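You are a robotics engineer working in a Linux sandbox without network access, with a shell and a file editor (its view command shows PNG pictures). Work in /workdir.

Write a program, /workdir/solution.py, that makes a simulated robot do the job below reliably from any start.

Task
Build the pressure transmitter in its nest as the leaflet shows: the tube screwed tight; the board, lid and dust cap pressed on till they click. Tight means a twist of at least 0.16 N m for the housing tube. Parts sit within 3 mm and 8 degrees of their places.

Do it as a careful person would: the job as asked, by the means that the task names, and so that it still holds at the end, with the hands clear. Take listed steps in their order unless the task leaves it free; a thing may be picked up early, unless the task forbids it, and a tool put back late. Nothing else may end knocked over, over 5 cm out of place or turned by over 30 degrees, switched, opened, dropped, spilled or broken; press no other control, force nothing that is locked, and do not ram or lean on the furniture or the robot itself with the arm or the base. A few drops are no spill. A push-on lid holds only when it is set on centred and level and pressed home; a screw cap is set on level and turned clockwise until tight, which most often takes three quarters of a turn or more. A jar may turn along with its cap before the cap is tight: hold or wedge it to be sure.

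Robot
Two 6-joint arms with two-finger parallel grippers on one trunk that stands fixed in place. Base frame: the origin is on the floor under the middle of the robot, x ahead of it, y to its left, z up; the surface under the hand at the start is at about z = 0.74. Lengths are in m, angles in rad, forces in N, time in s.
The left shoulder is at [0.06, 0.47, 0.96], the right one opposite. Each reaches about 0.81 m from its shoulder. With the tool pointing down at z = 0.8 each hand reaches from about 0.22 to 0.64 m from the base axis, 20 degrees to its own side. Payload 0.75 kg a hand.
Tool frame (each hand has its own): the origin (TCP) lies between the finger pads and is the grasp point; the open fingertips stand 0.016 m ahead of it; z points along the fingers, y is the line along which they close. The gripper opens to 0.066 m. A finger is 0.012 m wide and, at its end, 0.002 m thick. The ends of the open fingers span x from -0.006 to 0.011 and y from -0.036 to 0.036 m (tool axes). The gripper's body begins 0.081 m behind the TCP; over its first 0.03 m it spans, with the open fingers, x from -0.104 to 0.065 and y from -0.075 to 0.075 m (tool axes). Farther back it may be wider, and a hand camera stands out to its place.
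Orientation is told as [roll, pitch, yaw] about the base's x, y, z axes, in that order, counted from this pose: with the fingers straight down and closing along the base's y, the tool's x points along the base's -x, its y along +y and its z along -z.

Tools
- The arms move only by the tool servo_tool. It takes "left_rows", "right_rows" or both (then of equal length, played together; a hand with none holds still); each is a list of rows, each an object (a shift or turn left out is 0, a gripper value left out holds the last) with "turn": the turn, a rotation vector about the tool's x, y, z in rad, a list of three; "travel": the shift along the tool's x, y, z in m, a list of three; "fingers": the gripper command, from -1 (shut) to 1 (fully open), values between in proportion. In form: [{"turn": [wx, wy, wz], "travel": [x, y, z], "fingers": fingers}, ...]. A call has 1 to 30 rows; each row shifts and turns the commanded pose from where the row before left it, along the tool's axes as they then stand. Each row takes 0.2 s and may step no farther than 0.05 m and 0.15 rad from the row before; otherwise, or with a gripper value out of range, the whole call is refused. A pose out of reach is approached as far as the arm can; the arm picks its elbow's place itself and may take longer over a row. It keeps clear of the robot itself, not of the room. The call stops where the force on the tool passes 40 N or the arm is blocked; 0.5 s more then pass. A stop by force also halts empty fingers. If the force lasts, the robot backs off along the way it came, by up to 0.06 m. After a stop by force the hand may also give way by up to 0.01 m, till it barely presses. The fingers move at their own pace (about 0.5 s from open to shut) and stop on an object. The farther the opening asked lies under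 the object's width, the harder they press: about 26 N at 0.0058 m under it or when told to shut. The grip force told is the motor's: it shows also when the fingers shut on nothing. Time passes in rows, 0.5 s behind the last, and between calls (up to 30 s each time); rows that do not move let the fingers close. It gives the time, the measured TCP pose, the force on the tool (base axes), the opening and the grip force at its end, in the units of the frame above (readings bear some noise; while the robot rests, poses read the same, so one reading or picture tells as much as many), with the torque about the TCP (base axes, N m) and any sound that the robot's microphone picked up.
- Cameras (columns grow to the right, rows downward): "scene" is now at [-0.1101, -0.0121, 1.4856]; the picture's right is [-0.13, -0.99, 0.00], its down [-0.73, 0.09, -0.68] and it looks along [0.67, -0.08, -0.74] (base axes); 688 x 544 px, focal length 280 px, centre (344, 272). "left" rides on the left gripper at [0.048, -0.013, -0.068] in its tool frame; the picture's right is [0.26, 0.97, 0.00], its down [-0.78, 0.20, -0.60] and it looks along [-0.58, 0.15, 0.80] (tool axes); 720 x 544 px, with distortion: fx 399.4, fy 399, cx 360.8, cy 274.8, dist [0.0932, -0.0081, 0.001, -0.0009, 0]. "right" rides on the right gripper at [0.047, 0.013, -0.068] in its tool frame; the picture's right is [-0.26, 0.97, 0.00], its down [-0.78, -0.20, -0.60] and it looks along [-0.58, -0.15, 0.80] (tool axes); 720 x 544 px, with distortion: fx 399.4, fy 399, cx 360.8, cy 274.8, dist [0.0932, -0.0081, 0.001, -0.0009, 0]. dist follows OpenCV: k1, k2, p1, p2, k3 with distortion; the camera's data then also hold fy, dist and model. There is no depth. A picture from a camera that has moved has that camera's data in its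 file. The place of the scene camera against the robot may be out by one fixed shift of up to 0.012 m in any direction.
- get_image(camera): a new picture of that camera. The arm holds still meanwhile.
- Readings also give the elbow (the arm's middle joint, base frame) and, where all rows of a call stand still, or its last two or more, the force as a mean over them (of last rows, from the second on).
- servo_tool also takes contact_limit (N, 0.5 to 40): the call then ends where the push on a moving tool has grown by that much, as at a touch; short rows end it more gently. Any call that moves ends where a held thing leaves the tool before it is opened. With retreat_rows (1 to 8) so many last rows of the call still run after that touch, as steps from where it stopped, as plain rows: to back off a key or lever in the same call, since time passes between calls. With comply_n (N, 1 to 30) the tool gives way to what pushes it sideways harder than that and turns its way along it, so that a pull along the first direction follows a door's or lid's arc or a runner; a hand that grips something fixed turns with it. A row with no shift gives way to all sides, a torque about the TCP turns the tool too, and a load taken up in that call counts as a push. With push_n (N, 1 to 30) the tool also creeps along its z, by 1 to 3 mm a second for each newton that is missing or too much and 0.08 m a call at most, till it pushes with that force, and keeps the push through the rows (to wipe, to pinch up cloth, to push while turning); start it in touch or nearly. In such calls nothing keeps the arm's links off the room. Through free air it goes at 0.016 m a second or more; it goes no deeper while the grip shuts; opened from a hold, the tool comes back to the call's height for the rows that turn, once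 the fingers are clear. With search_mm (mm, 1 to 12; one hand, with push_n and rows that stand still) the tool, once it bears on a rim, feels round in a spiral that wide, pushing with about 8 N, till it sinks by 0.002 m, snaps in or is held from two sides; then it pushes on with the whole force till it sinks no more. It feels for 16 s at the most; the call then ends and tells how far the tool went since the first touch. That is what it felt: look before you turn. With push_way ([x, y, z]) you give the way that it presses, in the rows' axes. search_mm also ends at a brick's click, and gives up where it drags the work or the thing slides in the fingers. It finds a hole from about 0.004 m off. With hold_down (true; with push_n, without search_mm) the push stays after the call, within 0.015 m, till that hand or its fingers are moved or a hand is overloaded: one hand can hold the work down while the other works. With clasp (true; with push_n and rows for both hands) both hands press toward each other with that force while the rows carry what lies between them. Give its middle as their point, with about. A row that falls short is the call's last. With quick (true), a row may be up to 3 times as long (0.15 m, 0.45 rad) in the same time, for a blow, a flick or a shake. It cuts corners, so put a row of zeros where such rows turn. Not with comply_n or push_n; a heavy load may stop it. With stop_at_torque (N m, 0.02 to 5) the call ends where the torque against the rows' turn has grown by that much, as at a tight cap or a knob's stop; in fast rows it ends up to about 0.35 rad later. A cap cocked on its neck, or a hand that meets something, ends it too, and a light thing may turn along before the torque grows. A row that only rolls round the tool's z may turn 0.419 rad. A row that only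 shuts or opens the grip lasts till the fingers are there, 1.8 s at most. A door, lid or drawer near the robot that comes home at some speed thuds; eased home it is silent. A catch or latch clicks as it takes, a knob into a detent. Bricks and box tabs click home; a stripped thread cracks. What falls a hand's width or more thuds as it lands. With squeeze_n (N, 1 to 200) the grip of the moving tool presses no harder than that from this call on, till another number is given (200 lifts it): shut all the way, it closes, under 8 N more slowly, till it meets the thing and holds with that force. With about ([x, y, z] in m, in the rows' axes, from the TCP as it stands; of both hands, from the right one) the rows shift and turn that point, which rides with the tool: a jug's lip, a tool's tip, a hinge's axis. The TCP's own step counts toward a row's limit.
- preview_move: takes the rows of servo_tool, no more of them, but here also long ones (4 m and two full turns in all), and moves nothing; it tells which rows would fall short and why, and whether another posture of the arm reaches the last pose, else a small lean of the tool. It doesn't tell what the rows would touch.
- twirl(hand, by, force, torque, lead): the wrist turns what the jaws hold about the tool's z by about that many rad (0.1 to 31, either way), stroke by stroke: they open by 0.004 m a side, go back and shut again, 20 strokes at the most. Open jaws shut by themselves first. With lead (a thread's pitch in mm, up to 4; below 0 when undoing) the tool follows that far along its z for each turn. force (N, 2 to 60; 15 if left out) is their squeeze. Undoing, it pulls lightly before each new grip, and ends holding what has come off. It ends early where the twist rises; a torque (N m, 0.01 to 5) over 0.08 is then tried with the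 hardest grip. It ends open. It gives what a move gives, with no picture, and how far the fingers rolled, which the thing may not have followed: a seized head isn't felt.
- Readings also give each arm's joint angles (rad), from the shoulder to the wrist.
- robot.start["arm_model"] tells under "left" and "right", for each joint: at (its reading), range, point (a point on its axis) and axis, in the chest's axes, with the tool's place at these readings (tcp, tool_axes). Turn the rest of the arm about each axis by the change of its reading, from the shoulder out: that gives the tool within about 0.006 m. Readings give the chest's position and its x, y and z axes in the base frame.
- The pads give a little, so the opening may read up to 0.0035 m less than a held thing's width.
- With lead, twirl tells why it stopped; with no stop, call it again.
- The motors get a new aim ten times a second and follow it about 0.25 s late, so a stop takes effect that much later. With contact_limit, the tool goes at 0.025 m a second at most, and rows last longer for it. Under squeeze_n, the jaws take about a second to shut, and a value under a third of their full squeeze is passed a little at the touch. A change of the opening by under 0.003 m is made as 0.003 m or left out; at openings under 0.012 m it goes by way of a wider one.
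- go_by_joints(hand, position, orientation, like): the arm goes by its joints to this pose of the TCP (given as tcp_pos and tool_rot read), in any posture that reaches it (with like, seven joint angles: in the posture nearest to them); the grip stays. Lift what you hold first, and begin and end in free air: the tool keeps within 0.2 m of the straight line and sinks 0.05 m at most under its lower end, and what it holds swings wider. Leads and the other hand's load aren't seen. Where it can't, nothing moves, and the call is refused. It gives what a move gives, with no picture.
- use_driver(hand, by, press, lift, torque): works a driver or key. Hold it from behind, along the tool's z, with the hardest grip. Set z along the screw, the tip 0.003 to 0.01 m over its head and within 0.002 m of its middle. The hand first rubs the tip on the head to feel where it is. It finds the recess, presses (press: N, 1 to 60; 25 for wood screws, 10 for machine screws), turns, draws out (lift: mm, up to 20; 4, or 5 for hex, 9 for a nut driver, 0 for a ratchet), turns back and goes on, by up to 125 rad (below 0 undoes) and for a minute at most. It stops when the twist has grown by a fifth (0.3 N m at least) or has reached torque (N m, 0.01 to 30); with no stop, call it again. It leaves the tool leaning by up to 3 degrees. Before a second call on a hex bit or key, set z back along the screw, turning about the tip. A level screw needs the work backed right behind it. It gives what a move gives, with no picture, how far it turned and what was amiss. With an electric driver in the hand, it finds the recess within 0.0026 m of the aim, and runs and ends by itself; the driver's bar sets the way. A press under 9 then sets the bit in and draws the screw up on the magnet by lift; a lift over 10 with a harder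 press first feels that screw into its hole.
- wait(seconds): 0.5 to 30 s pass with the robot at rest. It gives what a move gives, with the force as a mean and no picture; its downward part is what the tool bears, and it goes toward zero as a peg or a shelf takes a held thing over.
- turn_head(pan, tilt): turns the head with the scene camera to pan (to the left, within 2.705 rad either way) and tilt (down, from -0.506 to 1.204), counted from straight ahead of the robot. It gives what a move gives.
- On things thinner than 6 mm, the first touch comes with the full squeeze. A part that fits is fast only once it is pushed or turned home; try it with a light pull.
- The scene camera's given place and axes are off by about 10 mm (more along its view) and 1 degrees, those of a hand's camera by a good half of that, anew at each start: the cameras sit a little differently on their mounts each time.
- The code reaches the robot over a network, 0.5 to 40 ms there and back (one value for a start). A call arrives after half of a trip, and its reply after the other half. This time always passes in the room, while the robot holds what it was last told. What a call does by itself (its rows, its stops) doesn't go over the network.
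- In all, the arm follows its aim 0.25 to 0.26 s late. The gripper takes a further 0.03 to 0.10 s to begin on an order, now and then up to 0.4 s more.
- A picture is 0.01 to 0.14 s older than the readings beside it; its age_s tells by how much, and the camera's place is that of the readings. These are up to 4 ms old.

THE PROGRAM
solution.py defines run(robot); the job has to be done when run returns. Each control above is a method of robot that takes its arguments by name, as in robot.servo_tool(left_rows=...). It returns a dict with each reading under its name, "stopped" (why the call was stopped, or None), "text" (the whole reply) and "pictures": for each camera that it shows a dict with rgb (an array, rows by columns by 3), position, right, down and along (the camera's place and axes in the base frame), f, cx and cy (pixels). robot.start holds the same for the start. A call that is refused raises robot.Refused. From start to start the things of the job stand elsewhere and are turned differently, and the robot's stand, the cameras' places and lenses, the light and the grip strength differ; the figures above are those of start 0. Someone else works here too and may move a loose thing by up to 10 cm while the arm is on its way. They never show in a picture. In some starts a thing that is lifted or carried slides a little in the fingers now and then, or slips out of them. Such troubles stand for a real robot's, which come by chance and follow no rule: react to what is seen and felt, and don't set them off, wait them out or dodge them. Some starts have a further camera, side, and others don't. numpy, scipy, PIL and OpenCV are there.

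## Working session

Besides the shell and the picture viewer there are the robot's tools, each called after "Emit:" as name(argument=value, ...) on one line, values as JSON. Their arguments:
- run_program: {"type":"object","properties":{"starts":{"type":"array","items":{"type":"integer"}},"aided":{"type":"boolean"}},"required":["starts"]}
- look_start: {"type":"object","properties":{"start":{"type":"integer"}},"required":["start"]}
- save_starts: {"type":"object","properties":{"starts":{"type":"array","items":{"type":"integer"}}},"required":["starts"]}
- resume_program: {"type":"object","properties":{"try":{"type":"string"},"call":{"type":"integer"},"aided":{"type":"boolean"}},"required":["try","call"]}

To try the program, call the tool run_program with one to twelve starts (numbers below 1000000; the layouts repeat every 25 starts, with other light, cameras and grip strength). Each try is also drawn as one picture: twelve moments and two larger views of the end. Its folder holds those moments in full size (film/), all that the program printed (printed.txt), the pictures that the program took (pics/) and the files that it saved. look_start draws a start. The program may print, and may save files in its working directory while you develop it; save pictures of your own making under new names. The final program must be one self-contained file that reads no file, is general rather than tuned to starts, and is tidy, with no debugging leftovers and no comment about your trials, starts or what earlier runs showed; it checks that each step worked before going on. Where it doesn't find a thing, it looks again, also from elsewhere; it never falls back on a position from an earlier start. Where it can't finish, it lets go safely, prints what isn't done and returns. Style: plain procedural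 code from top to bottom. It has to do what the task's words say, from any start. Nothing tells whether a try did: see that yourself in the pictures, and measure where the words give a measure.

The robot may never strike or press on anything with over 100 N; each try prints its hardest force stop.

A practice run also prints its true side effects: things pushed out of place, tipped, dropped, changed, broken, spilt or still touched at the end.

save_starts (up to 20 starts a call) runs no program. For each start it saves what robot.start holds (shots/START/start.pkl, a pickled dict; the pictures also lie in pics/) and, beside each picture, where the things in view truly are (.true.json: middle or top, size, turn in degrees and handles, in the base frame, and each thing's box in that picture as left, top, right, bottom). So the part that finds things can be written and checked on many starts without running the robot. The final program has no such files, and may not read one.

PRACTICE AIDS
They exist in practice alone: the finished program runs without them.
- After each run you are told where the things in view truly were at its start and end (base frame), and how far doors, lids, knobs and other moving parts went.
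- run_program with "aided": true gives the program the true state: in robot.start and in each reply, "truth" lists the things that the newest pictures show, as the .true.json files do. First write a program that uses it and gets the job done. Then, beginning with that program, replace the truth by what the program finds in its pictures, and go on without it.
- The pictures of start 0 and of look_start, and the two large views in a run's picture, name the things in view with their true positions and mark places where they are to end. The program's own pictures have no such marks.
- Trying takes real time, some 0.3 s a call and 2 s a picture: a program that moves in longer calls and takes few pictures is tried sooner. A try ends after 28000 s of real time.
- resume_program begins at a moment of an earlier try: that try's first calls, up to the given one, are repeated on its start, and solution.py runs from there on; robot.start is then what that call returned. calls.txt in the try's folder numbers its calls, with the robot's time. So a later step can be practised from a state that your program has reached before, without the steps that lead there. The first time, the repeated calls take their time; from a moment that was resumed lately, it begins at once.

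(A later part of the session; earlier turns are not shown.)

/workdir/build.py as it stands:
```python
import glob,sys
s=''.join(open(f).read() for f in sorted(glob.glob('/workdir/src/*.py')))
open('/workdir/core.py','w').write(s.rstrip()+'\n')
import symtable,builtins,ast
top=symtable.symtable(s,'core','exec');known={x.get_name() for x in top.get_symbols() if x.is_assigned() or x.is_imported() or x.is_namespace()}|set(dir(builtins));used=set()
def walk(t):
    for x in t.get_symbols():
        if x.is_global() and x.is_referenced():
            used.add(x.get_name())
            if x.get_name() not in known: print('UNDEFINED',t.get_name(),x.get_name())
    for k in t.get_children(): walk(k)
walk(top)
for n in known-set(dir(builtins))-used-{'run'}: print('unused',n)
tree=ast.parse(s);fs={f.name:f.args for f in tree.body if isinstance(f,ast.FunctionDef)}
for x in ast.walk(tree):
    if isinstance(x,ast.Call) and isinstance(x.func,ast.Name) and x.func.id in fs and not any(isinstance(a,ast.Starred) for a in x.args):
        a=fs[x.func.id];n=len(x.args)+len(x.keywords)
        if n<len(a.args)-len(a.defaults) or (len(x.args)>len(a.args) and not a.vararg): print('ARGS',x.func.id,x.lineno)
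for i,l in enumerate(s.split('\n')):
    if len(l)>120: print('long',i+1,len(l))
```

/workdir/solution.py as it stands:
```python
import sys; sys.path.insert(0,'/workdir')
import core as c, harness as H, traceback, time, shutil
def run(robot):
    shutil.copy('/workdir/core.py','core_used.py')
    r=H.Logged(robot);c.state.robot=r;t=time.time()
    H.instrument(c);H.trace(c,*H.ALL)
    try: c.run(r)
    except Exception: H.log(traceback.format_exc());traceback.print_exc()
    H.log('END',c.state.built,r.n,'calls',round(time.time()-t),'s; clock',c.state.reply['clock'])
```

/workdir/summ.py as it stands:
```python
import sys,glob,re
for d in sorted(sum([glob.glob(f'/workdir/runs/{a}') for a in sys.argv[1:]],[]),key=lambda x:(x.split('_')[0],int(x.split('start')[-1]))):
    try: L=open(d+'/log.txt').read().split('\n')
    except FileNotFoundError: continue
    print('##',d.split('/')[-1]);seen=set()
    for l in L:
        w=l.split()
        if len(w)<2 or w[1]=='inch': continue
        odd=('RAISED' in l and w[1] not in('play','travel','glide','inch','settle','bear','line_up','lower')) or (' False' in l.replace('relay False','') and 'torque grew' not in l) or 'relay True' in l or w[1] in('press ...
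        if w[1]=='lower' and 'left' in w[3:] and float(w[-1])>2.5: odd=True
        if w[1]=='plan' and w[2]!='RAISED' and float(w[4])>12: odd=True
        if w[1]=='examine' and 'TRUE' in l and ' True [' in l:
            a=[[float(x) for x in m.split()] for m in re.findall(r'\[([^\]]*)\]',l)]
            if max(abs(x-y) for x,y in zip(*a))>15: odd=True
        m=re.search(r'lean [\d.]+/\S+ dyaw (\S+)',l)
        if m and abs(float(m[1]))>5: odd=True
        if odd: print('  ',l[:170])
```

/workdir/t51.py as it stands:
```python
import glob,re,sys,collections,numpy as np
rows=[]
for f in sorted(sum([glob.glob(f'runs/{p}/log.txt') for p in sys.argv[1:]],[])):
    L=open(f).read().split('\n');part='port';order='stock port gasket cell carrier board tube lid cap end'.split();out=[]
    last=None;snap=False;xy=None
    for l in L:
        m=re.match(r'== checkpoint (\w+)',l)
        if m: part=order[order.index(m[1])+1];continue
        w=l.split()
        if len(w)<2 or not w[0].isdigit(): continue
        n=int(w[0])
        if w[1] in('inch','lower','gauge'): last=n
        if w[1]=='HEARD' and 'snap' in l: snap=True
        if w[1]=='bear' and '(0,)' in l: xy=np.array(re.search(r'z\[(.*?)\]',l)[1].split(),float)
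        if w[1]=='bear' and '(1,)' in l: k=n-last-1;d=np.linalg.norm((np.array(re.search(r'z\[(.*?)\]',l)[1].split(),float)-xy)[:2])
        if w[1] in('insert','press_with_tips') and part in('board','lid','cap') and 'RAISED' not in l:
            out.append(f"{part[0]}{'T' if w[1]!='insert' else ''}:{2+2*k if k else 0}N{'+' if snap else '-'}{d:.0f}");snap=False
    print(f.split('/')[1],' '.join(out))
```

```bash
cd /workdir; python3 t51.py '070*'; python3 summ.py '070*' | grep -v "plan \|fasten  False\|press_with\|END" | cut -c1-200; grep -h HEARD runs/070*/log.txt | cut -d' ' -f2- | sort | uniq -c; for f in runs/070*/log.txt; do grep -B1 "is_tight.*True" $f | grep -o "twist [-0-9.]*" | tr '\n' ' '; done; echo; grep -h "inspect" runs/070*/log.txt | grep "gasket\|carrier\|board\|cell" | cut -d' ' -f4- | sort | cut -c1-90
```

```text
070_start137 b:4N+1 l:16N+2 c:12N-1 cT:16N+1
070_start138 b:0N+0 l:18N+0 c:12N-1 cT:10N+0
070_start139 b:10N+1 l:14N+1 c:10N+1
070_start140 b:8N+1 l:8N+1 c:10N-1 cT:8N+1
070_start141 b:8N+1 l:12N+1 c:12N-1 cT:16N+1
070_start142 b:6N+1 l:14N+0 c:10N+1
070_start143 b:8N+1 l:10N+1 c:12N-1 cT:20N+3
070_start144 b:8N+1 l:16N+1 c:12N-1 cT:14N+2
070_start145 b:8N+1 l:18N+0 c:12N-1 cT:18N+2
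070_start146 b:8N+2 l:14N+1 c:12N-1 cT:16N+1
070_start147 b:6N+1 l:16N+1 c:10N+1
070_start148 b:8N+0 l:14N+0 c:12N-2 cT:12N+1
## 070_start137
   471 lower right  37 calls left 5.1
   574 resight   lid False [ 576.5  -291.63  753.54] lean 0 
   574 pick right RAISED Lost() w65.9
   578 examine   lid False 
   583 find   lid True [ 606.74 -211.89  753.81] lean 0 
## 070_start138
## 070_start139
## 070_start140
   229 lower left  6 calls left 3.8
## 070_start141
   59 examine   port False [ 588.   -180.    763.85] lean 143 
   64 find   port True [ 580.25 -100.98  760.28] lean 110 
   99 lower right  5 calls left 13.2
   138 lower right  8 calls left 4.5
## 070_start142
   130 pick left RAISED Lost() w0.0
   255 insert right RAISED Lost() w0.0
   395 insert right RAISED Lost() w0.0
   448 travel right False 
   448 travel right False 
   630 pick right RAISED Lost() w0.0
## 070_start143
   185 lower right  22 calls left 4.1
   314 resight   carrier False [488.59 166.   752.51] lean 0 
   314 pick left RAISED Lost() w66.0
   318 examine   carrier False 
   323 find   carrier True [420.38 133.68 752.49] lean 0 
## 070_start144
   650 resight   cap False [ 452.54 -514.06  748.29] lean 0 
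   650 pick right RAISED Lost() w54.0
   654 examine   cap False 
   659 find   cap True [ 437.73 -449.25  747.73] lean 0 
## 070_start145
## 070_start146
## 070_start147
## 070_start148
     36 HEARD  snap
twist 0.55 twist 0.44 twist 0.33 twist 0.36 twist 0.40 twist 0.39 twist 0.38 twist 0.32 twist 0.43 twist 0.31 twist 0.48 twist 0.35 
True board rel [  0.1  -0.4   0.2 -13.6  -4.9   0.4] sup 0.84 
True board rel [  0.1  -0.4   0.4 -16.4   2.1  -5.9] sup 0.77 
True board rel [  0.1  -0.5   0.2 -15.   -2.9  -5.2] sup 0.76 
True board rel [  0.1  -0.6   0.3 -24.9   8.6  -4.1] sup 0.65 
True board rel [  0.3  -0.4   0.  -17.2 -10.8  -0.2] sup 0.74 
True board rel [ -0.   -0.6   0.2 -19.    2.6  -1.8] sup 0.85 
True board rel [ -0.1  -0.3   0.2 -12.5   4.3  -0.7] sup 0.69 
True board rel [ -0.1  -0.4   0.3 -16.3   5.3   0. ] sup 0.76 
True board rel [ -0.2  -0.5   0.3 -22.9  11.5   2.7] sup 0.76 
True board rel [ -0.2  -0.5   0.3 -23.9  10.4  -5.3] sup 0.82 
True board rel [ 0.   0.1  0.5  1.1 -1.5  2.7] sup 0.79 
True board rel [ 0.2  0.1  0.6 -8.  -0.7 16.2] sup 0.79 
True carrier rel [  0.   -0.3  -0.4  13.2   0.3 -14.4] sup 0.91 
True carrier rel [  0.2   0.1  -0.3  10.8  -0.5 -39.5] sup 0.89 
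True carrier rel [  0.3   0.2  -0.3   7.3   0.1 -11.5] sup 0.90 
True carrier rel [  0.3   0.3  -0.2  13.3  -1.3 -10.6] sup 0.91 
True carrier rel [  0.4   0.5  -0.3  11.4   2.8 -12.8] sup 0.91 
True carrier rel [ -0.6  -0.4  -0.4  11.   -1.4 -15. ] sup 0.91 
True carrier rel [ -0.8  -0.1  -0.3   9.   -1.9 -14.2] sup 0.91 
True carrier rel [ 0.  -0.  -0.2 10.5 -0.7 -0.7] sup 0.85 
True carrier rel [ 0.1  0.3 -0.2 10.4 -1.1  6.1] sup 0.86 
True carrier rel [ 0.3 -0.1 -0.1 13.6 -0.8 38.2] sup 0.87 
True carrier rel [ 0.5  0.4 -0.2  7.8 -1.6 21.2] sup 0.88 
True carrier rel [-0.1  0.5 -0.2  8.7 -3.2 -6.6] sup 0.88 
True cell rel [ 0.  -0.1  0.3 -1.1  0.4  0. ] sup 1.00 
True cell rel [ 0.2  0.2  0.2 -2.5 -8.8  0. ] sup 0.93 
True cell rel [ 0.2 -0.4  0.1  2.4 -2.3  0. ] sup 0.99 
True cell rel [ 0.2 -0.4  0.2  3.6 -2.2  0. ] sup 1.00 
True cell rel [ 0.2 -0.5  0.   3.3 -1.5  0. ] sup 0.99 
True cell rel [ 0.3 -0.2  0.2  2.8 -6.5  0. ] sup 0.91 
True cell rel [-0.   0.1  0.3  1.7  3.3  0. ] sup 1.00 
True cell rel [-0.1  0.   0.2  0.7  0.7  0. ] sup 1.00 
True cell rel [-0.1  0.3  0.3  0.9 -0.9  0. ] sup 1.00 
True cell rel [-0.1 -0.   0.1 -4.1 -1.1 -0. ] sup 0.99 
True cell rel [-0.1 -0.4  0.2 -1.3  1.3  0. ] sup 0.99 
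True cell rel [-0.2  0.5  0.1  0.4 -1.9  0. ] sup 1.00 
True gasket rel [ 0.1  0.1 -0.  -2.  -2.5 -0. ] sup 1.00 
True gasket rel [ 0.1 -0.4  0.   2.8  2.5  0. ] sup 0.98 
True gasket rel [ 0.1 -0.4 -0.  -0.5 -3.6  0. ] sup 1.00 
True gasket rel [ 0.2 -0.1 -0.   2.3  5.  -0. ] sup 1.00 
True gasket rel [ 0.2 -0.4  0.   5.3  1.2  0. ] sup 1.00 
True gasket rel [ 0.3  0.   0.   3.7  1.3 -0. ] sup 1.00 
True gasket rel [-0.1 -0.1 -0.   5.1  4.1 -0. ] sup 0.97 
True gasket rel [-0.1 -0.3  0.1  5.1 -3.8  0. ] sup 1.00 
True gasket rel [-0.3  0.1  0.1  7.3  1.4 -0. ] sup 0.98 
True gasket rel [-0.3 -0.3  0.1 -2.4 -0.6 -0. ] sup 1.00 
True gasket rel [-0.4  0.1 -0.   3.3  3.4 -0. ] sup 1.00 
True gasket rel [-0.4 -0.1  0.1  6.8 -1.8 -0. ] sup 1.00 
True gasket rel [-0.6 -0.4  0.1  4.5  0.2  0. ] sup 1.00 
```

View /workdir/runs/070_start142/film.png

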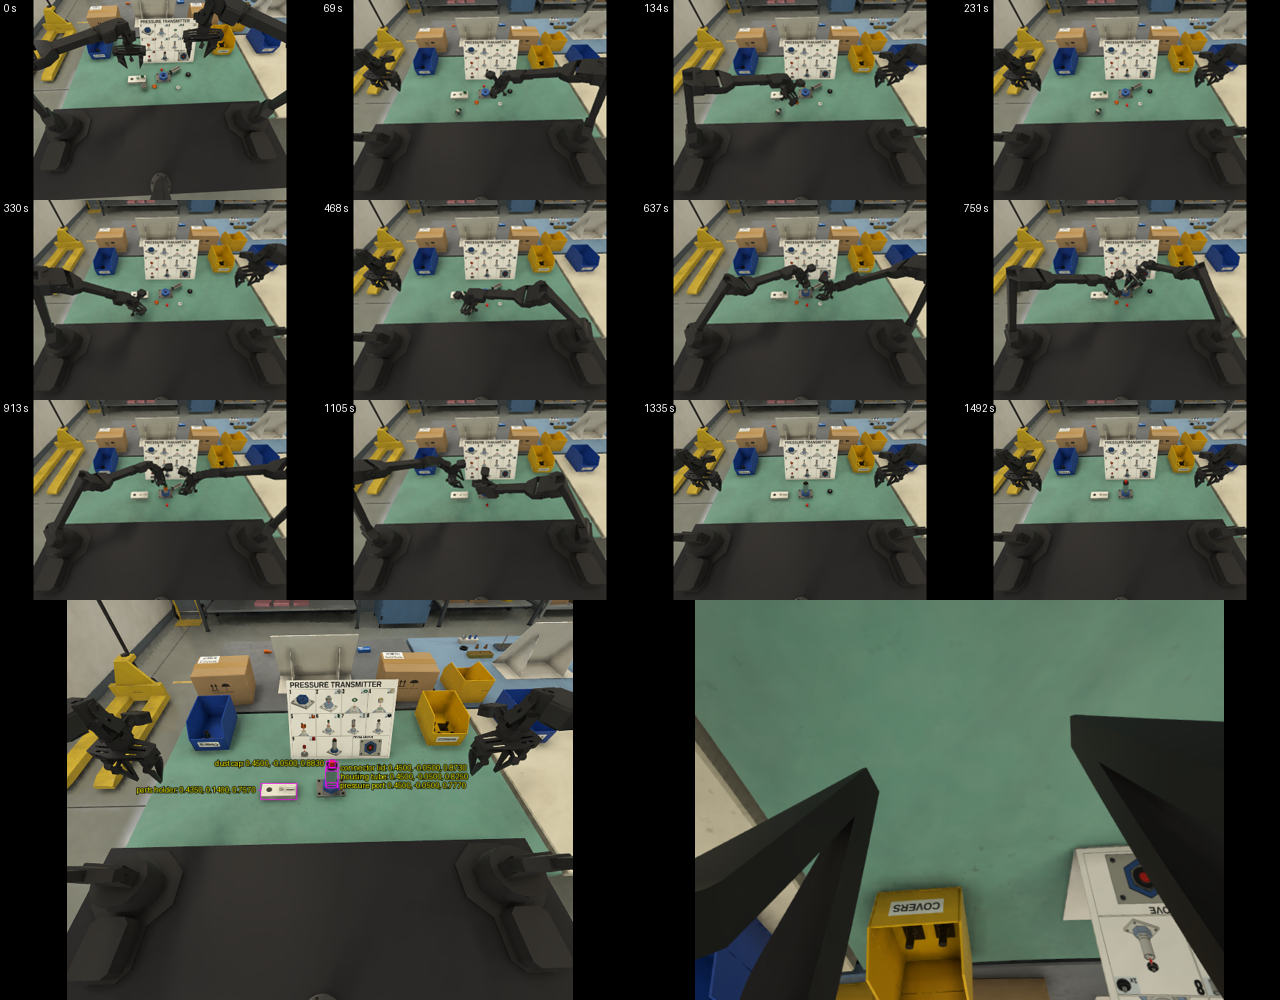

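```bash
cd /workdir && grep -v " inch \| bear \| settle \| resight .*True" runs/070_start142/log.txt | awk '$1>=60 && $1<=680' | cut -c1-190 | grep -v "^[a-z]" | head -120
```

```text
61 examine   cell True [ 347.08 -154.08  746.1 ] lean 0 
63 examine   lid True [ 462.07 -245.13  753.46] lean 0 
63 take_stock   
66 plan   cap cost 3.71 right relay True q [ 0.77  0.97  1.07 -0.16  0.7   0.35] [ 1.06  0.62  1.8  -0.54  0.41  1.  ] w18 skew 0.00
85 set_fingers right True -> 17.0 13.9N
86 pick right  
97 lower right  9 calls left 2.1
100 set_down right  
103 examine   cap True [340.97 -59.43 747.72] lean 0 
106 plan   port cost 13.35 left relay True q [-1.01  0.46  2.07  0.21  0.43 -0.62] [-1.13  0.85  1.28  0.13  1.29  0.38] w47 skew 0.00
129 set_fingers left True -> 44.4 24.3N
130 play left RAISED Lost() w0.0
130 glide left RAISED Lost() w0.0
130 pick left RAISED Lost() w0.0
132 empty left  
136 examine   port True [284.76 139.49 758.63] lean 90 
136 fasten  False port
139 plan   port cost 13.68 left relay True q [-1.02  0.47  2.05  0.21  0.44 -0.64] [-0.95  0.54  1.91  0.36  0.85  0.88] w47 skew 0.00
165 set_fingers left True -> 44.2 23.2N
166 pick left  
179 lower left  11 calls left -0.9
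182 set_down left  
185 examine   port True [320.61 199.8  759.64] lean 60 
185 fasten  False port
188 plan   port cost 6.34 left relay True q [-0.47  0.57  2.05 -0.95  0.82 -0.74] [-0.98  0.55  1.91 -0.61  0.4   1.12] w47 skew 0.00
208 set_fingers left True -> 46.8 24.4N
209 pick left  
220 lower left  9 calls left 1.9
223 set_down left  
226 examine   port True [280.93  57.93 763.85] lean 0 
226 fasten  False port
229 plan   port cost 0.80 right relay False q [ 1.18  0.93  1.03 -0.01  1.09  0.16] [ 0.82  0.9   1.04  0.03  1.1  -0.24] w41 skew 0.00
253 set_fingers right True -> 40.8 24.3N
254 pick right  
255 play right RAISED Lost() w0.0
255 travel right RAISED Lost() w0.0
255 insert right RAISED Lost() w0.0
257 empty right  
262 examine   port True [282.9   60.17 764.36] lean 0 
262 fasten  False port
265 plan   port cost 1.58 right relay False q [ 1.22  0.88  1.12 -0.16  0.98  0.76] [ 0.85  0.82  1.2  -0.08  0.92  0.37] w47 skew 0.00
287 set_fingers right True -> 46.8 23.8N
288 pick right  
291 watch right True 
293 gauge right True rel [-2.1 -2.6 32.1 -0.   7.5 63.4] intool [ 3.9  -0.22 19.3 ] axis [-205.   -3. -979.] sup 0.70
300 gauge right True rel [-0.6 -0.  28.  -0.   1.2  5.7] intool [ 4.01 -0.05 19.38] axis [-206.   -5. -978.] sup 0.70
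300 line_up right True 
319 lower right  19 calls left -0.8
322 insert right  
327 inspect  True port rel [-0.   0.1 -0.4  0.8  3.3  5.4] sup 0.76 
327 fasten  True port
327 note_built   port
332 plan   gasket cost 5.23 left relay False q [-0.63  0.59  1.74 -0.52  0.54  1.1 ] [-0.92  0.97  0.88 -0.07  0.87  0.17] w22 skew 0.00
351 set_fingers left True -> 21.1 3.3N
352 pick left  
354 watch left True 
356 gauge left True rel [ 1.7 -1.7 29.9 -3.2 -3.   0. ] intool [ 7.6   0.26 15.74] axis [-410.    2. -912.] sup 0.92
363 gauge left True rel [-0.8 -0.  12.3 -6.6  2.   0. ] intool [ 7.68  0.57 15.77] axis [-410.    3. -912.] sup 0.99
363 line_up left True 
368 lower left  5 calls left -0.6
370 insert left  
375 inspect  True gasket rel [ 0.1 -0.4  0.   2.8  2.5  0. ] sup 0.98 
375 fasten  True gasket
375 note_built   gasket
380 plan   cell cost 0.46 right relay False q [ 0.84  0.52  1.96 -0.02  0.46  0.07] [ 0.83  0.78  1.2  -0.01  0.96  0.05] w26 skew 0.00
393 set_fingers right True -> 24.7 23.9N
394 pick right  
395 play right RAISED Lost() w0.0
395 travel right RAISED Lost() w0.0
395 insert right RAISED Lost() w0.0
397 empty right  
401 examine   cell True [ 356.29 -132.41  752.82] lean 90 
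401 fasten  False cell
405 inspect  True gasket rel [ 0.1 -0.4 -0.  -0.5 -3.6  0. ] sup 1.00 
405 note_built   gasket
410 plan   cell cost 11.60 right relay False q [ 1.17  0.7   1.81 -1.03  0.89  2.28] [0.55 0.95 1.11 0.91 1.23 1.21] w26 skew 0.00
427 set_fingers right True -> 24.7 24.1N
428 pick right  
430 watch right True 
432 gauge right True rel [-1.5  3.5 10.7 12.3 -6.7 -0.1] intool [-1.88 -0.04 14.42] axis [ 736.   11. -677.] sup 0.94
438 gauge right True rel [-0.7  0.2  5.8 -0.2  2.8 -0. ] intool [-2.18 -0.09 14.71] axis [ 737.   10. -676.] sup 0.95
438 line_up right True 
444 lower right  6 calls left 0.4
447 insert right  
448 travel right False 
448 travel right False 
452 inspect  True cell rel [-0.1 -0.   0.1 -4.1 -1.1 -0. ] sup 0.99 
452 fasten  True cell
452 note_built   cell
457 plan   carrier cost 0.47 right relay False q [ 1.03  0.9   1.17 -0.07  0.87  0.3 ] [ 0.82  0.76  1.19 -0.    0.97  0.01] w32 skew 0.00
472 set_fingers right True -> 31.7 23.8N
473 pick right  
475 watch right True 
477 gauge right True rel [ 0.  -1.  19.4 65.1 64.8 23.6] intool [ 2.6  -0.09 17.29] axis [-293.    2. -956.] sup 0.69
487 gauge right True rel [ -0.3   0.7   7.6 -10.8 -10.3   8.6] intool [ 3.14 -0.04 18.93] axis [-273.   -1. -962.] sup 0.68
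487 line_up right True 
497 lower right  10 calls left -0.1
500 insert right  
505 inspect  True carrier rel [ 0.1  0.3 -0.2 10.4 -1.1  6.1] sup 0.86 
505 fasten  True carrier
505 note_built   carrier
510 plan   board cost 5.83 left relay False q [-0.61  0.64  1.63 -0.71  0.68  1.47] [-0.83  0.91  0.89 -0.4   0.97  0.87] w2 skew 0.00
530 set_fingers left True -> 0.5 24.0N
531 pick left  
533 watch left True 
535 gauge left True rel [  0.2  -3.6  24.1 -10.2  -0.1 -11. ] intool [ 2.82  0.21 16.34] axis [-495.    1. -869.] sup 0.78
540 gauge left True rel [-0.7 -0.3 18.1  0.4  0.2  5.1] intool [ 2.94  0.05 16.4 ] axis [-497.    3. -868.] sup 0.81
540 line_up left True 
551 lower left  11 calls left 1.8
553 HEARD  snap
556 insert left  
561 inspect  True board rel [  0.1  -0.4   0.2 -13.6  -4.9   0.4] sup 0.84 
561 fasten  True board
561 note_built   board
566 plan   tube cost 11.70 right relay True q [ 0.65  0.94  1.06 -0.1   1.15  1.69] [ 0.76  0.5   1.95 -0.04  0.6   0.26] w40 skew 0.00
591 set_fingers right True -> 38.2 23.9N
592 pick right  
601 lower right  7 calls left 0.3
604 set_down right  
607 examine   tube True [ 351.76 -201.23  759.22] lean 91 
```

```bash
cd /workdir && ls runs/070_start142/fits | grep "^0452\|^0401\|^010[89]\|^011" ; python3 - <<'E'
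import cv2,glob,numpy as np
d='runs/070_start142/fits/'
a=cv2.imread(sorted(glob.glob(d+'0452*'))[-1]);b=cv2.imread(sorted(glob.glob(d+'0401*'))[-1]);c=cv2.imread(sorted(glob.glob(d+'011*'))[-1])
cv2.imwrite('v/a.png',cv2.resize(np.vstack([a,np.hstack([b,c])]),None,fx=.75,fy=.75))
E
sed -n 44,92p src/60_find.py
```

```text
0109_404_port.jpg
0111_409_port.jpg
0401_562_cell.jpg
0401_563_cell.jpg
0401_564_cell.jpg
0401_565_cell.jpg
0401_566_cell.jpg
0401_567_cell.jpg
0401_568_cell.jpg
0401_569_cell.jpg
0401_570_cell.jpg
0401_571_cell.jpg
0401_572_cell.jpg
0401_573_cell.jpg
0452_611_cell.jpg
        return SimpleNamespace(line=0.007, step=0.11)
    pixels = pixels_of(view, ring[seen, None] + np.arange(-4, 4.1, 0.4)[:, None] * MM * pose[:3, 2])
    colours = np.log(cv2.remap(view.image, pixels.astype(np.float32), None, cv2.INTER_LINEAR) + 10)
    light = colours.mean(2)
    return SimpleNamespace(line=np.abs(light[:, 3:-3] - (light[:, :-6] + light[:, 6:]) / 2).mean(0).max(),
                           step=np.abs(colours[:, :3].mean(1) - colours[:, -3:].mean(1)).mean())


def collar_shows(view, pose):
    """Whether the tube's collar is at the foot of this pose: a line with steel on both sides, and none at the top."""
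    collar, plain, end = (round_tube(view, pose, height) for height in (COLLAR, TUBE_LENGTH - COLLAR, TUBE_LENGTH))
    return collar.line > 2 * plain.line and collar.step < end.step


def is_real(view, body):
    """Whether enough of a fitted body shows. The tube mirrors the mat, so less is asked of its outline."""
    if body.count < 25 or in_furniture(body.name, body.pose):
        return False
    return body.support > 0.42 and collar_shows(view, body.pose) if body.name == "tube" else body.support > 0.55


def recognise(view, name, place, reach=0.045):
    """The fitted body of a thing that rests near a place, or None.

    Streaks of light on a lying tube look like its sides, so it is also tried to both sides of where it seems to be.
    Its plain end looks like the collar's edge, so it is also tried the other way round.
    """
    spotted = spot(view, name, place, np.array([reach, reach]), (1 + (name == "holder")) * MM, RESTS[name])
    guesses, bodies, others, best = [], [], things_but(name), spotted[0][0]
    for score, pose in [pair for pair in spotted if pair[0] > max(0.1, best - 0.45)]:
        rolls = (-20, 0, 20) if name == "port" and lean_of(pose) > 2 else (0,)
        guesses += [(score, *aligned(view, name, pose @ spin(roll * DEG), (0,), 32, others)) for roll in rolls]
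    for score, _, pose in sorted(guesses, key=lambda guess: -guess[1] - 0.1 * guess[0])[:12]:
        turns = (-8, -4, 0, 4, 8) if name in PERIOD or leaning(pose) else (0,)
        pose = aligned(view, name, pose, turns, 12, others)[1]
        lying_tube = name == "tube" and leaning(pose)
        for aside in range(-18, 19, 3) if lying_tube and score > best - 0.1 else (0,):
            start = shift(*np.cross(pose[:3, 2], UP) * aside * MM) @ pose
            for _ in range(1 + lying_tube):
                body = at_rest(name, start, 6, 8)
                fit([view], [body], (5, 4, 3, 2, 2), others)
                if is_real(view, body):
                    bodies.append((body.support + 0.2 * score + 0.12 * np.log(body.count), body))
                    break
                start = body.pose @ shift(z=COLLAR) @ END_FOR_END
    return max(bodies, key=lambda pair: pair[0], default=(0, None))[1]


def in_sight(hand, name, pose):
```

View /workdir/v/a.png

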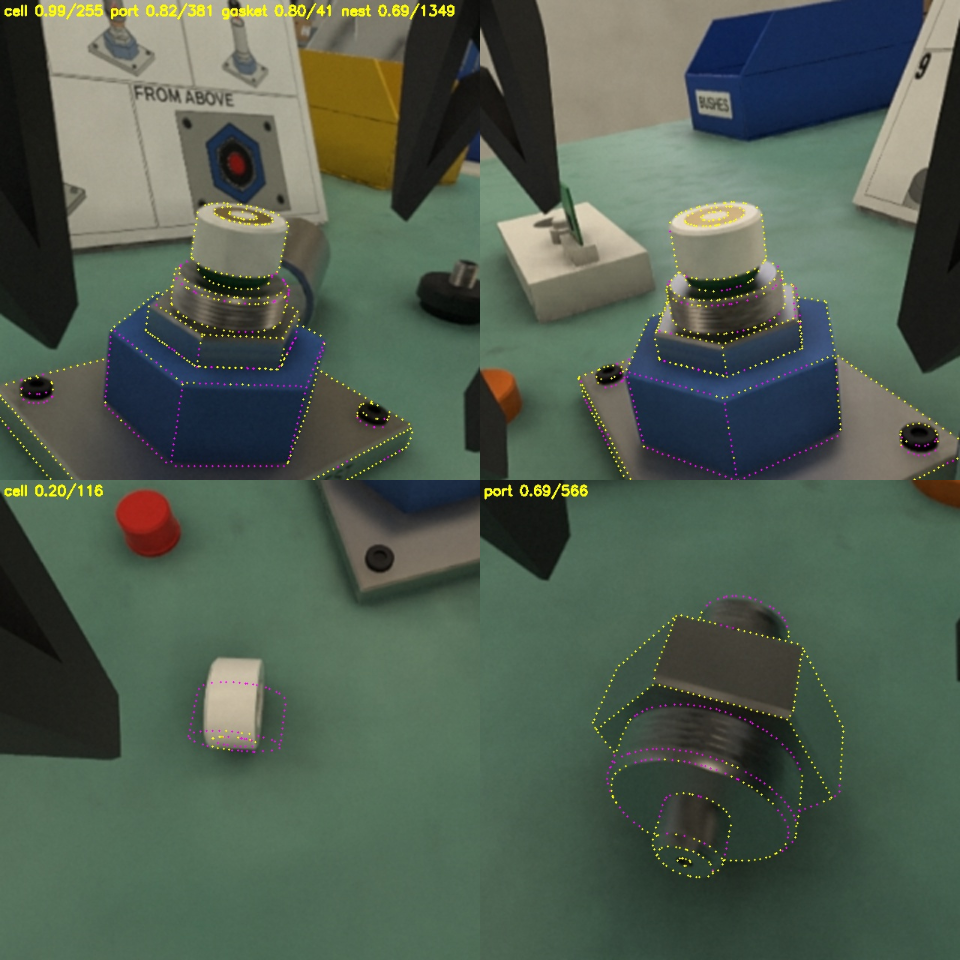

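```bash
cd /workdir && python3 build.py && cp core.py solution.py && cp core.py fallback_071.py && cmp core.py runs/070_start137/core_used.py && echo same-as-tested; grep -n "import \|open(\|print(\|truth\|pickle\|imwrite\|sleep" solution.py; echo ---; grep -n "#" solution.py | cut -c1-170; awk 'length>120' solution.py | wc -l; wc solution.py
```

```text
same-as-tested
7:import contextlib
8:import functools
9:import itertools
10:from types import SimpleNamespace
12:import cv2
13:import numpy as np
14:from scipy.optimize import least_squares
15:from scipy.spatial import ConvexHull
16:from scipy.spatial.transform import Rotation
2024:        print(f"Stopped: {reason}.")
2028:    print(f"Not done: {', '.join(missing())}." if missing() else "The transmitter is built.")
---
38:# ---------------------------------------------------------------- poses
97:# ---------------------------------------------------------------- shapes
169:# The three straight edges that the hand's camera sees of a fingertip, in the tool frame with the fingers shut.
173:# ---------------------------------------------------------------- arms
174:# Joints: waist, shoulder, elbow, forearm roll, wrist pitch, wrist roll, counted alike for both arms.
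426:# ---------------------------------------------------------------- keeping clear
427:# The room is a map of heights over the bench. It includes the plate on which the arms stand.
555:# ---------------------------------------------------------------- fitting shapes to pictures
793:# ---------------------------------------------------------------- spotting things by their colour
797:# The turn about its axis after which a thing looks the same (0 for a round one), in degrees.
799:# The leans at which a thing can rest on the bench, in degrees, the likeliest first.
952:# ---------------------------------------------------------------- calibration
953:# The errors of an arm: 6 joint offsets, 6 sags per metre of lever, and 6 for the camera's seat on the gripper.
1093:# ---------------------------------------------------------------- finding the loose things
1097:# The distance, slant and swivel from which a hand looks at a thing.
1275:# ---------------------------------------------------------------- choosing grips
1282:# In the leaflet's order. Each part sits on its base, its foot this much higher (rise), and is clear of the stack when
1283:# lifted by its entry. It is gripped at a height, across a width, and lowered to so far above its seat (stop); the stack
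1284:# guides it once it is near that.
1493:# ---------------------------------------------------------------- picking up and setting down
1656:# ---------------------------------------------------------------- building the stack
1823:# ---------------------------------------------------------------- screwing
1898:# ---------------------------------------------------------------- the job
1900:# The seconds after which no further move is begun.
0
 2028 12133 95422 solution.py
```

Emit:
run_program(starts=[149,150,151,152,153,154,155,156,157,158,159,160], aided=false)

```text
start 149: the program ran to its end; ended at 1022 s after 657 calls; force stops 0; side effects: none; picture: runs/071_start149/film.png
truly, at the start (base frame, m): pressure port middle [0.338, 0.02, 0.766], turned 70.0 degrees; sealing gasket middle [0.413, 0.233, 0.772], turned -116.0 degrees; measuring cell middle [0.425, 0.025, 0.747], turned 106.0 degrees; board carrier middle [0.547, 0.095, 0.752], turned 176.0 degrees; circuit board middle [0.397, 0.201, 0.781], turned -116.0 degrees; housing tube middle [0.59, -0.232, 0.761], turned 90.0 degrees; connector lid middle [0.27, -0.152, 0.754], turned -37.0 degrees; dust cap middle [0.362, -0.077, 0.748], turned 152.0 degrees; parts holder middle [0.417, 0.241, 0.757], turned -116.0 degrees; transmitter leaflet middle [0.737, 0.051, 0.873], turned -77.0 degrees
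truly, at the end (base frame, m): pressure port middle [0.45, 0.1, 0.777], turned 88.0 degrees; housing tube middle [0.45, 0.1, 0.825], turned -114.0 degrees; connector lid middle [0.45, 0.1, 0.873], turned 8.0 degrees; dust cap middle [0.45, 0.1, 0.883], turned 180.0 degrees; parts holder middle [0.417, 0.241, 0.757], turned -116.0 degrees
The transmitter is built.

start 150: the program ran to its end; ended at 1088 s after 733 calls; force stops 0; side effects: none; picture: runs/071_start150/film.png
truly, at the start (base frame, m): pressure port middle [0.354, 0.103, 0.766], turned 108.0 degrees; sealing gasket middle [0.497, 0.217, 0.772], turned -84.0 degrees; measuring cell middle [0.35, 0.226, 0.747], turned -161.0 degrees; board carrier middle [0.388, -0.038, 0.752], turned 143.0 degrees; circuit board middle [0.501, 0.182, 0.781], turned -84.0 degrees; housing tube middle [0.398, -0.266, 0.761], turned 33.0 degrees; connector lid middle [0.479, -0.174, 0.754], turned -147.0 degrees; dust cap middle [0.555, -0.16, 0.748], turned -34.0 degrees; parts holder middle [0.496, 0.227, 0.757], turned -84.0 degrees
truly, at the end (base frame, m): pressure port middle [0.45, 0.0, 0.777], turned -31.0 degrees; housing tube middle [0.45, 0.0, 0.825], turned -72.0 degrees; connector lid middle [0.45, 0.0, 0.873], turned -131.0 degrees; dust cap middle [0.45, 0.0, 0.883], turned -22.0 degrees; parts holder middle [0.497, 0.227, 0.757], turned -83.0 degrees
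The transmitter is built.

start 151: the program ran to its end; ended at 1026 s after 715 calls; force stops 0; side effects: none; picture: runs/071_start151/film.png
truly, at the start (base frame, m): pressure port middle [0.543, 0.083, 0.766], turned -62.0 degrees; sealing gasket middle [0.438, 0.134, 0.772], turned -91.0 degrees; measuring cell middle [0.451, 0.256, 0.747], turned -76.0 degrees; board carrier middle [0.513, -0.044, 0.752], turned 55.0 degrees; circuit board middle [0.438, 0.099, 0.781], turned -91.0 degrees; housing tube middle [0.414, -0.259, 0.761], turned -66.0 degrees; connector lid middle [0.445, -0.16, 0.754], turned 113.0 degrees; dust cap middle [0.515, -0.115, 0.748], turned 138.0 degrees; parts holder middle [0.438, 0.144, 0.757], turned -91.0 degrees
truly, at the end (base frame, m): pressure port middle [0.45, 0.0, 0.777], turned -152.0 degrees; housing tube middle [0.45, 0.0, 0.825], turned -77.0 degrees; connector lid middle [0.45, 0.0, 0.873], turned 114.0 degrees; dust cap middle [0.45, 0.0, 0.883], turned 146.0 degrees; parts holder middle [0.439, 0.143, 0.757], turned -90.0 degrees
The transmitter is built.

start 152: the program ran to its end; ended at 1059 s after 671 calls; force stops 0; side effects: none; picture: runs/071_start152/film.png
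truly, at the start (base frame, m): pressure port middle [0.399, 0.102, 0.766], turned 15.0 degrees; sealing gasket middle [0.501, 0.256, 0.772], turned -81.0 degrees; measuring cell middle [0.607, 0.18, 0.747], turned -77.0 degrees; board carrier middle [0.558, 0.077, 0.752], turned 55.0 degrees; circuit board middle [0.507, 0.221, 0.781], turned -81.0 degrees; housing tube middle [0.565, -0.004, 0.761], turned -27.0 degrees; connector lid middle [0.518, -0.179, 0.754], turned 6.0 degrees; dust cap middle [0.447, -0.019, 0.748], turned -178.0 degrees; parts holder middle [0.5, 0.266, 0.757], turned -81.0 degrees
truly, at the end (base frame, m): pressure port middle [0.5, 0.1, 0.777], turned 29.0 degrees; housing tube middle [0.5, 0.1, 0.825], turned 72.0 degrees; connector lid middle [0.5, 0.1, 0.873], turned 94.0 degrees; dust cap middle [0.5, 0.1, 0.883], turned -179.0 degrees; parts holder middle [0.5, 0.266, 0.757], turned -81.0 degrees
The transmitter is built.

start 153: the program ran to its end; ended at 1173 s after 757 calls; force stops 0; side effects: none; picture: runs/071_start153/film.png
truly, at the start (base frame, m): pressure port middle [0.434, 0.228, 0.766], turned 107.0 degrees; measuring cell middle [0.476, -0.009, 0.747], turned 17.0 degrees; board carrier middle [0.577, 0.052, 0.752], turned -95.0 degrees; circuit board middle [0.318, 0.032, 0.781], turned -106.0 degrees; housing tube middle [0.547, -0.25, 0.761], turned 15.0 degrees; connector lid middle [0.384, -0.267, 0.754], turned -139.0 degrees; dust cap middle [0.446, -0.287, 0.748], turned -92.0 degrees; parts holder middle [0.33, 0.076, 0.757], turned -106.0 degrees; transmitter leaflet middle [0.753, -0.076, 0.873], turned -90.0 degrees
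truly, at the end (base frame, m): pressure port middle [0.45, -0.1, 0.777], turned 88.0 degrees; housing tube middle [0.45, -0.1, 0.825], turned 141.0 degrees; connector lid middle [0.45, -0.1, 0.873], turned -124.0 degrees; dust cap middle [0.45, -0.1, 0.883], turned -81.0 degrees; parts holder middle [0.33, 0.076, 0.757], turned -106.0 degrees
The transmitter is built.

start 154: the program ran to its end; ended at 1180 s after 819 calls; force stops 0; side effects: none; picture: runs/071_start154/film.png
truly, at the start (base frame, m): pressure port middle [0.465, 0.311, 0.766], turned 5.0 degrees; sealing gasket middle [0.556, 0.26, 0.772], turned -84.0 degrees; measuring cell middle [0.65, 0.239, 0.747], turned 136.0 degrees; board carrier middle [0.558, 0.391, 0.752], turned -36.0 degrees; circuit board middle [0.559, 0.225, 0.781], turned -84.0 degrees; housing tube middle [0.474, 0.115, 0.761], turned -97.0 degrees; connector lid middle [0.375, -0.188, 0.754], turned 160.0 degrees; dust cap middle [0.607, -0.261, 0.748], turned -76.0 degrees; parts holder middle [0.555, 0.269, 0.757], turned -84.0 degrees
truly, at the end (base frame, m): pressure port middle [0.55, 0.05, 0.777], turned 149.0 degrees; housing tube middle [0.55, 0.05, 0.825], turned 100.0 degrees; connector lid middle [0.55, 0.05, 0.873], turned -92.0 degrees; dust cap middle [0.55, 0.05, 0.883], turned -2.0 degrees; parts holder middle [0.557, 0.269, 0.757], turned -83.0 degrees
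The transmitter is built.

start 155: the program ran to its end; ended at 1059 s after 714 calls; force stops 0; side effects: none; picture: runs/071_start155/film.png
truly, at the start (base frame, m): pressure port middle [0.561, 0.115, 0.766], turned 52.0 degrees; sealing gasket middle [0.362, 0.168, 0.772], turned -100.0 degrees; measuring cell middle [0.506, 0.235, 0.747], turned -155.0 degrees; board carrier middle [0.522, 0.305, 0.752], turned 88.0 degrees; circuit board middle [0.356, 0.133, 0.781], turned -100.0 degrees; housing tube middle [0.43, -0.073, 0.761], turned -108.0 degrees; connector lid middle [0.542, -0.104, 0.754], turned -63.0 degrees; dust cap middle [0.523, -0.249, 0.748], turned -11.0 degrees; parts holder middle [0.364, 0.178, 0.757], turned -100.0 degrees
truly, at the end (base frame, m): pressure port middle [0.45, 0.05, 0.777], turned 28.0 degrees; housing tube middle [0.45, 0.05, 0.825], turned -161.0 degrees; connector lid middle [0.45, 0.05, 0.873], turned -49.0 degrees; dust cap middle [0.45, 0.05, 0.883], turned 17.0 degrees; parts holder middle [0.364, 0.178, 0.757], turned -99.0 degrees
The transmitter is built.

start 156: the program ran to its end; ended at 557 s after 294 calls; force stops 0; side effects: none; picture: runs/071_start156/film.png
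truly, at the start (base frame, m): pressure port middle [0.464, 0.131, 0.766], turned -159.0 degrees; sealing gasket middle [0.492, 0.24, 0.772], turned -73.0 degrees; measuring cell middle [0.589, 0.249, 0.747], turned 109.0 degrees; board carrier middle [0.558, 0.123, 0.752], turned -140.0 degrees; circuit board middle [0.502, 0.207, 0.781], turned -73.0 degrees; housing tube middle [0.436, -0.182, 0.761], turned -147.0 degrees; connector lid middle [0.55, -0.008, 0.754], turned -133.0 degrees; dust cap middle [0.299, 0.032, 0.748], turned -71.0 degrees; parts holder middle [0.489, 0.25, 0.757], turned -73.0 degrees; transmitter leaflet middle [0.757, 0.043, 0.873], turned -98.0 degrees
truly, at the end (base frame, m): pressure port middle [0.45, 0.05, 0.777], turned 150.0 degrees; measuring cell middle [0.589, 0.249, 0.747], turned 109.0 degrees; board carrier middle [0.558, 0.123, 0.752], turned -140.0 degrees; circuit board middle [0.502, 0.207, 0.781], turned -73.0 degrees; housing tube middle [0.436, -0.182, 0.761], turned -147.0 degrees; connector lid middle [0.55, -0.008, 0.754], turned -133.0 degrees; dust cap middle [0.299, 0.032, 0.748], turned -71.0 degrees; parts holder middle [0.489, 0.25, 0.757], turned -73.0 degrees
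Stopped: the gasket was not found.
Not done: gasket, cell, carrier, board, tube, lid, cap.

start 157: the program ran to its end; ended at 1183 s after 788 calls; force stops 0; side effects: none; picture: runs/071_start157/film.png
truly, at the start (base frame, m): pressure port middle [0.615, 0.15, 0.766], turned -97.0 degrees; sealing gasket middle [0.428, 0.161, 0.772], turned -119.0 degrees; measuring cell middle [0.416, 0.324, 0.747], turned -4.0 degrees; board carrier middle [0.52, 0.343, 0.752], turned -170.0 degrees; circuit board middle [0.411, 0.13, 0.781], turned -119.0 degrees; housing tube middle [0.601, -0.031, 0.761], turned 73.0 degrees; connector lid middle [0.515, -0.127, 0.754], turned -12.0 degrees; dust cap middle [0.31, -0.178, 0.748], turned 73.0 degrees; parts holder middle [0.433, 0.17, 0.757], turned -119.0 degrees; transmitter leaflet middle [0.765, 0.068, 0.873], turned -88.0 degrees
truly, at the end (base frame, m): pressure port middle [0.5, 0.0, 0.777], turned -152.0 degrees; housing tube middle [0.5, 0.0, 0.825], turned -165.0 degrees; connector lid middle [0.5, 0.0, 0.873], turned 1.0 degrees; dust cap middle [0.5, 0.0, 0.883], turned 100.0 degrees; parts holder middle [0.435, 0.168, 0.757], turned -118.0 degrees
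The transmitter is built.

start 158: the program ran to its end; ended at 1393 s after 925 calls; force stops 0; side effects: none; picture: runs/071_start158/film.png
truly, at the start (base frame, m): pressure port middle [0.251, 0.208, 0.764], turned 75.0 degrees; measuring cell middle [0.341, 0.02, 0.747], turned 51.0 degrees; board carrier middle [0.339, 0.33, 0.752], turned -67.0 degrees; circuit board middle [0.394, 0.153, 0.781], turned -64.0 degrees; housing tube middle [0.541, -0.104, 0.761], turned -55.0 degrees; connector lid middle [0.534, 0.01, 0.754], turned -133.0 degrees; dust cap middle [0.497, -0.198, 0.748], turned -172.0 degrees; parts holder middle [0.374, 0.194, 0.757], turned -64.0 degrees; brass bush middle [0.725, 0.478, 0.755], turned 180.0 degrees; transmitter leaflet middle [0.738, 0.064, 0.873], turned -81.0 degrees; brass bush middle [0.726, 0.52, 0.755], turned 180.0 degrees
truly, at the end (base frame, m): pressure port middle [0.45, 0.0, 0.777], turned -92.0 degrees; measuring cell middle [0.353, 0.026, 0.747], turned 126.0 degrees; board carrier middle [0.251, 0.117, 0.754], turned -98.0 degrees; circuit board middle [0.235, 0.119, 0.748], turned -98.0 degrees; housing tube middle [0.45, 0.0, 0.825], turned 43.0 degrees; connector lid middle [0.45, 0.0, 0.873], turned -165.0 degrees; dust cap middle [0.45, 0.0, 0.883], turned -118.0 degrees; parts holder middle [0.375, 0.193, 0.757], turned -64.0 degrees
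The transmitter is built.

start 159: the program ran to its end; ended at 1172 s after 738 calls; force stops 0; side effects: none; picture: runs/071_start159/film.png
truly, at the start (base frame, m): pressure port middle [0.336, 0.283, 0.766], turned -59.0 degrees; sealing gasket middle [0.568, 0.359, 0.772], turned -61.0 degrees; measuring cell middle [0.603, 0.215, 0.747], turned 21.0 degrees; board carrier middle [0.459, 0.285, 0.752], turned 70.0 degrees; circuit board middle [0.584, 0.328, 0.781], turned -61.0 degrees; housing tube middle [0.492, 0.098, 0.761], turned 76.0 degrees; connector lid middle [0.487, -0.058, 0.754], turned 129.0 degrees; dust cap middle [0.449, -0.116, 0.748], turned 134.0 degrees; parts holder middle [0.563, 0.368, 0.757], turned -61.0 degrees
truly, at the end (base frame, m): pressure port middle [0.5, 0.2, 0.777], turned -32.0 degrees; housing tube middle [0.5, 0.2, 0.825], turned -125.0 degrees; connector lid middle [0.5, 0.2, 0.873], turned 144.0 degrees; dust cap middle [0.5, 0.2, 0.883], turned 179.0 degrees; parts holder middle [0.563, 0.368, 0.757], turned -61.0 degrees
The transmitter is built.

start 160: the program ran to its end; ended at 1174 s after 777 calls; force stops 0; side effects: none; picture: runs/071_start160/film.png
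truly, at the start (base frame, m): pressure port middle [0.56, 0.168, 0.766], turned -15.0 degrees; sealing gasket middle [0.471, 0.292, 0.772], turned -66.0 degrees; measuring cell middle [0.376, 0.083, 0.747], turned -26.0 degrees; board carrier middle [0.586, 0.069, 0.752], turned 56.0 degrees; circuit board middle [0.486, 0.261, 0.781], turned -66.0 degrees; housing tube middle [0.587, -0.163, 0.761], turned -130.0 degrees; connector lid middle [0.36, 0.144, 0.754], turned -175.0 degrees; dust cap middle [0.355, -0.178, 0.748], turned -100.0 degrees; parts holder middle [0.467, 0.302, 0.757], turned -66.0 degrees
truly, at the end (base frame, m): pressure port middle [0.5, 0.1, 0.777], turned -151.0 degrees; housing tube middle [0.5, 0.1, 0.825], turned -131.0 degrees; connector lid middle [0.5, 0.1, 0.873], turned -175.0 degrees; dust cap middle [0.5, 0.1, 0.883], turned -104.0 degrees; parts holder middle [0.467, 0.302, 0.757], turned -65.0 degrees
The transmitter is built.
```

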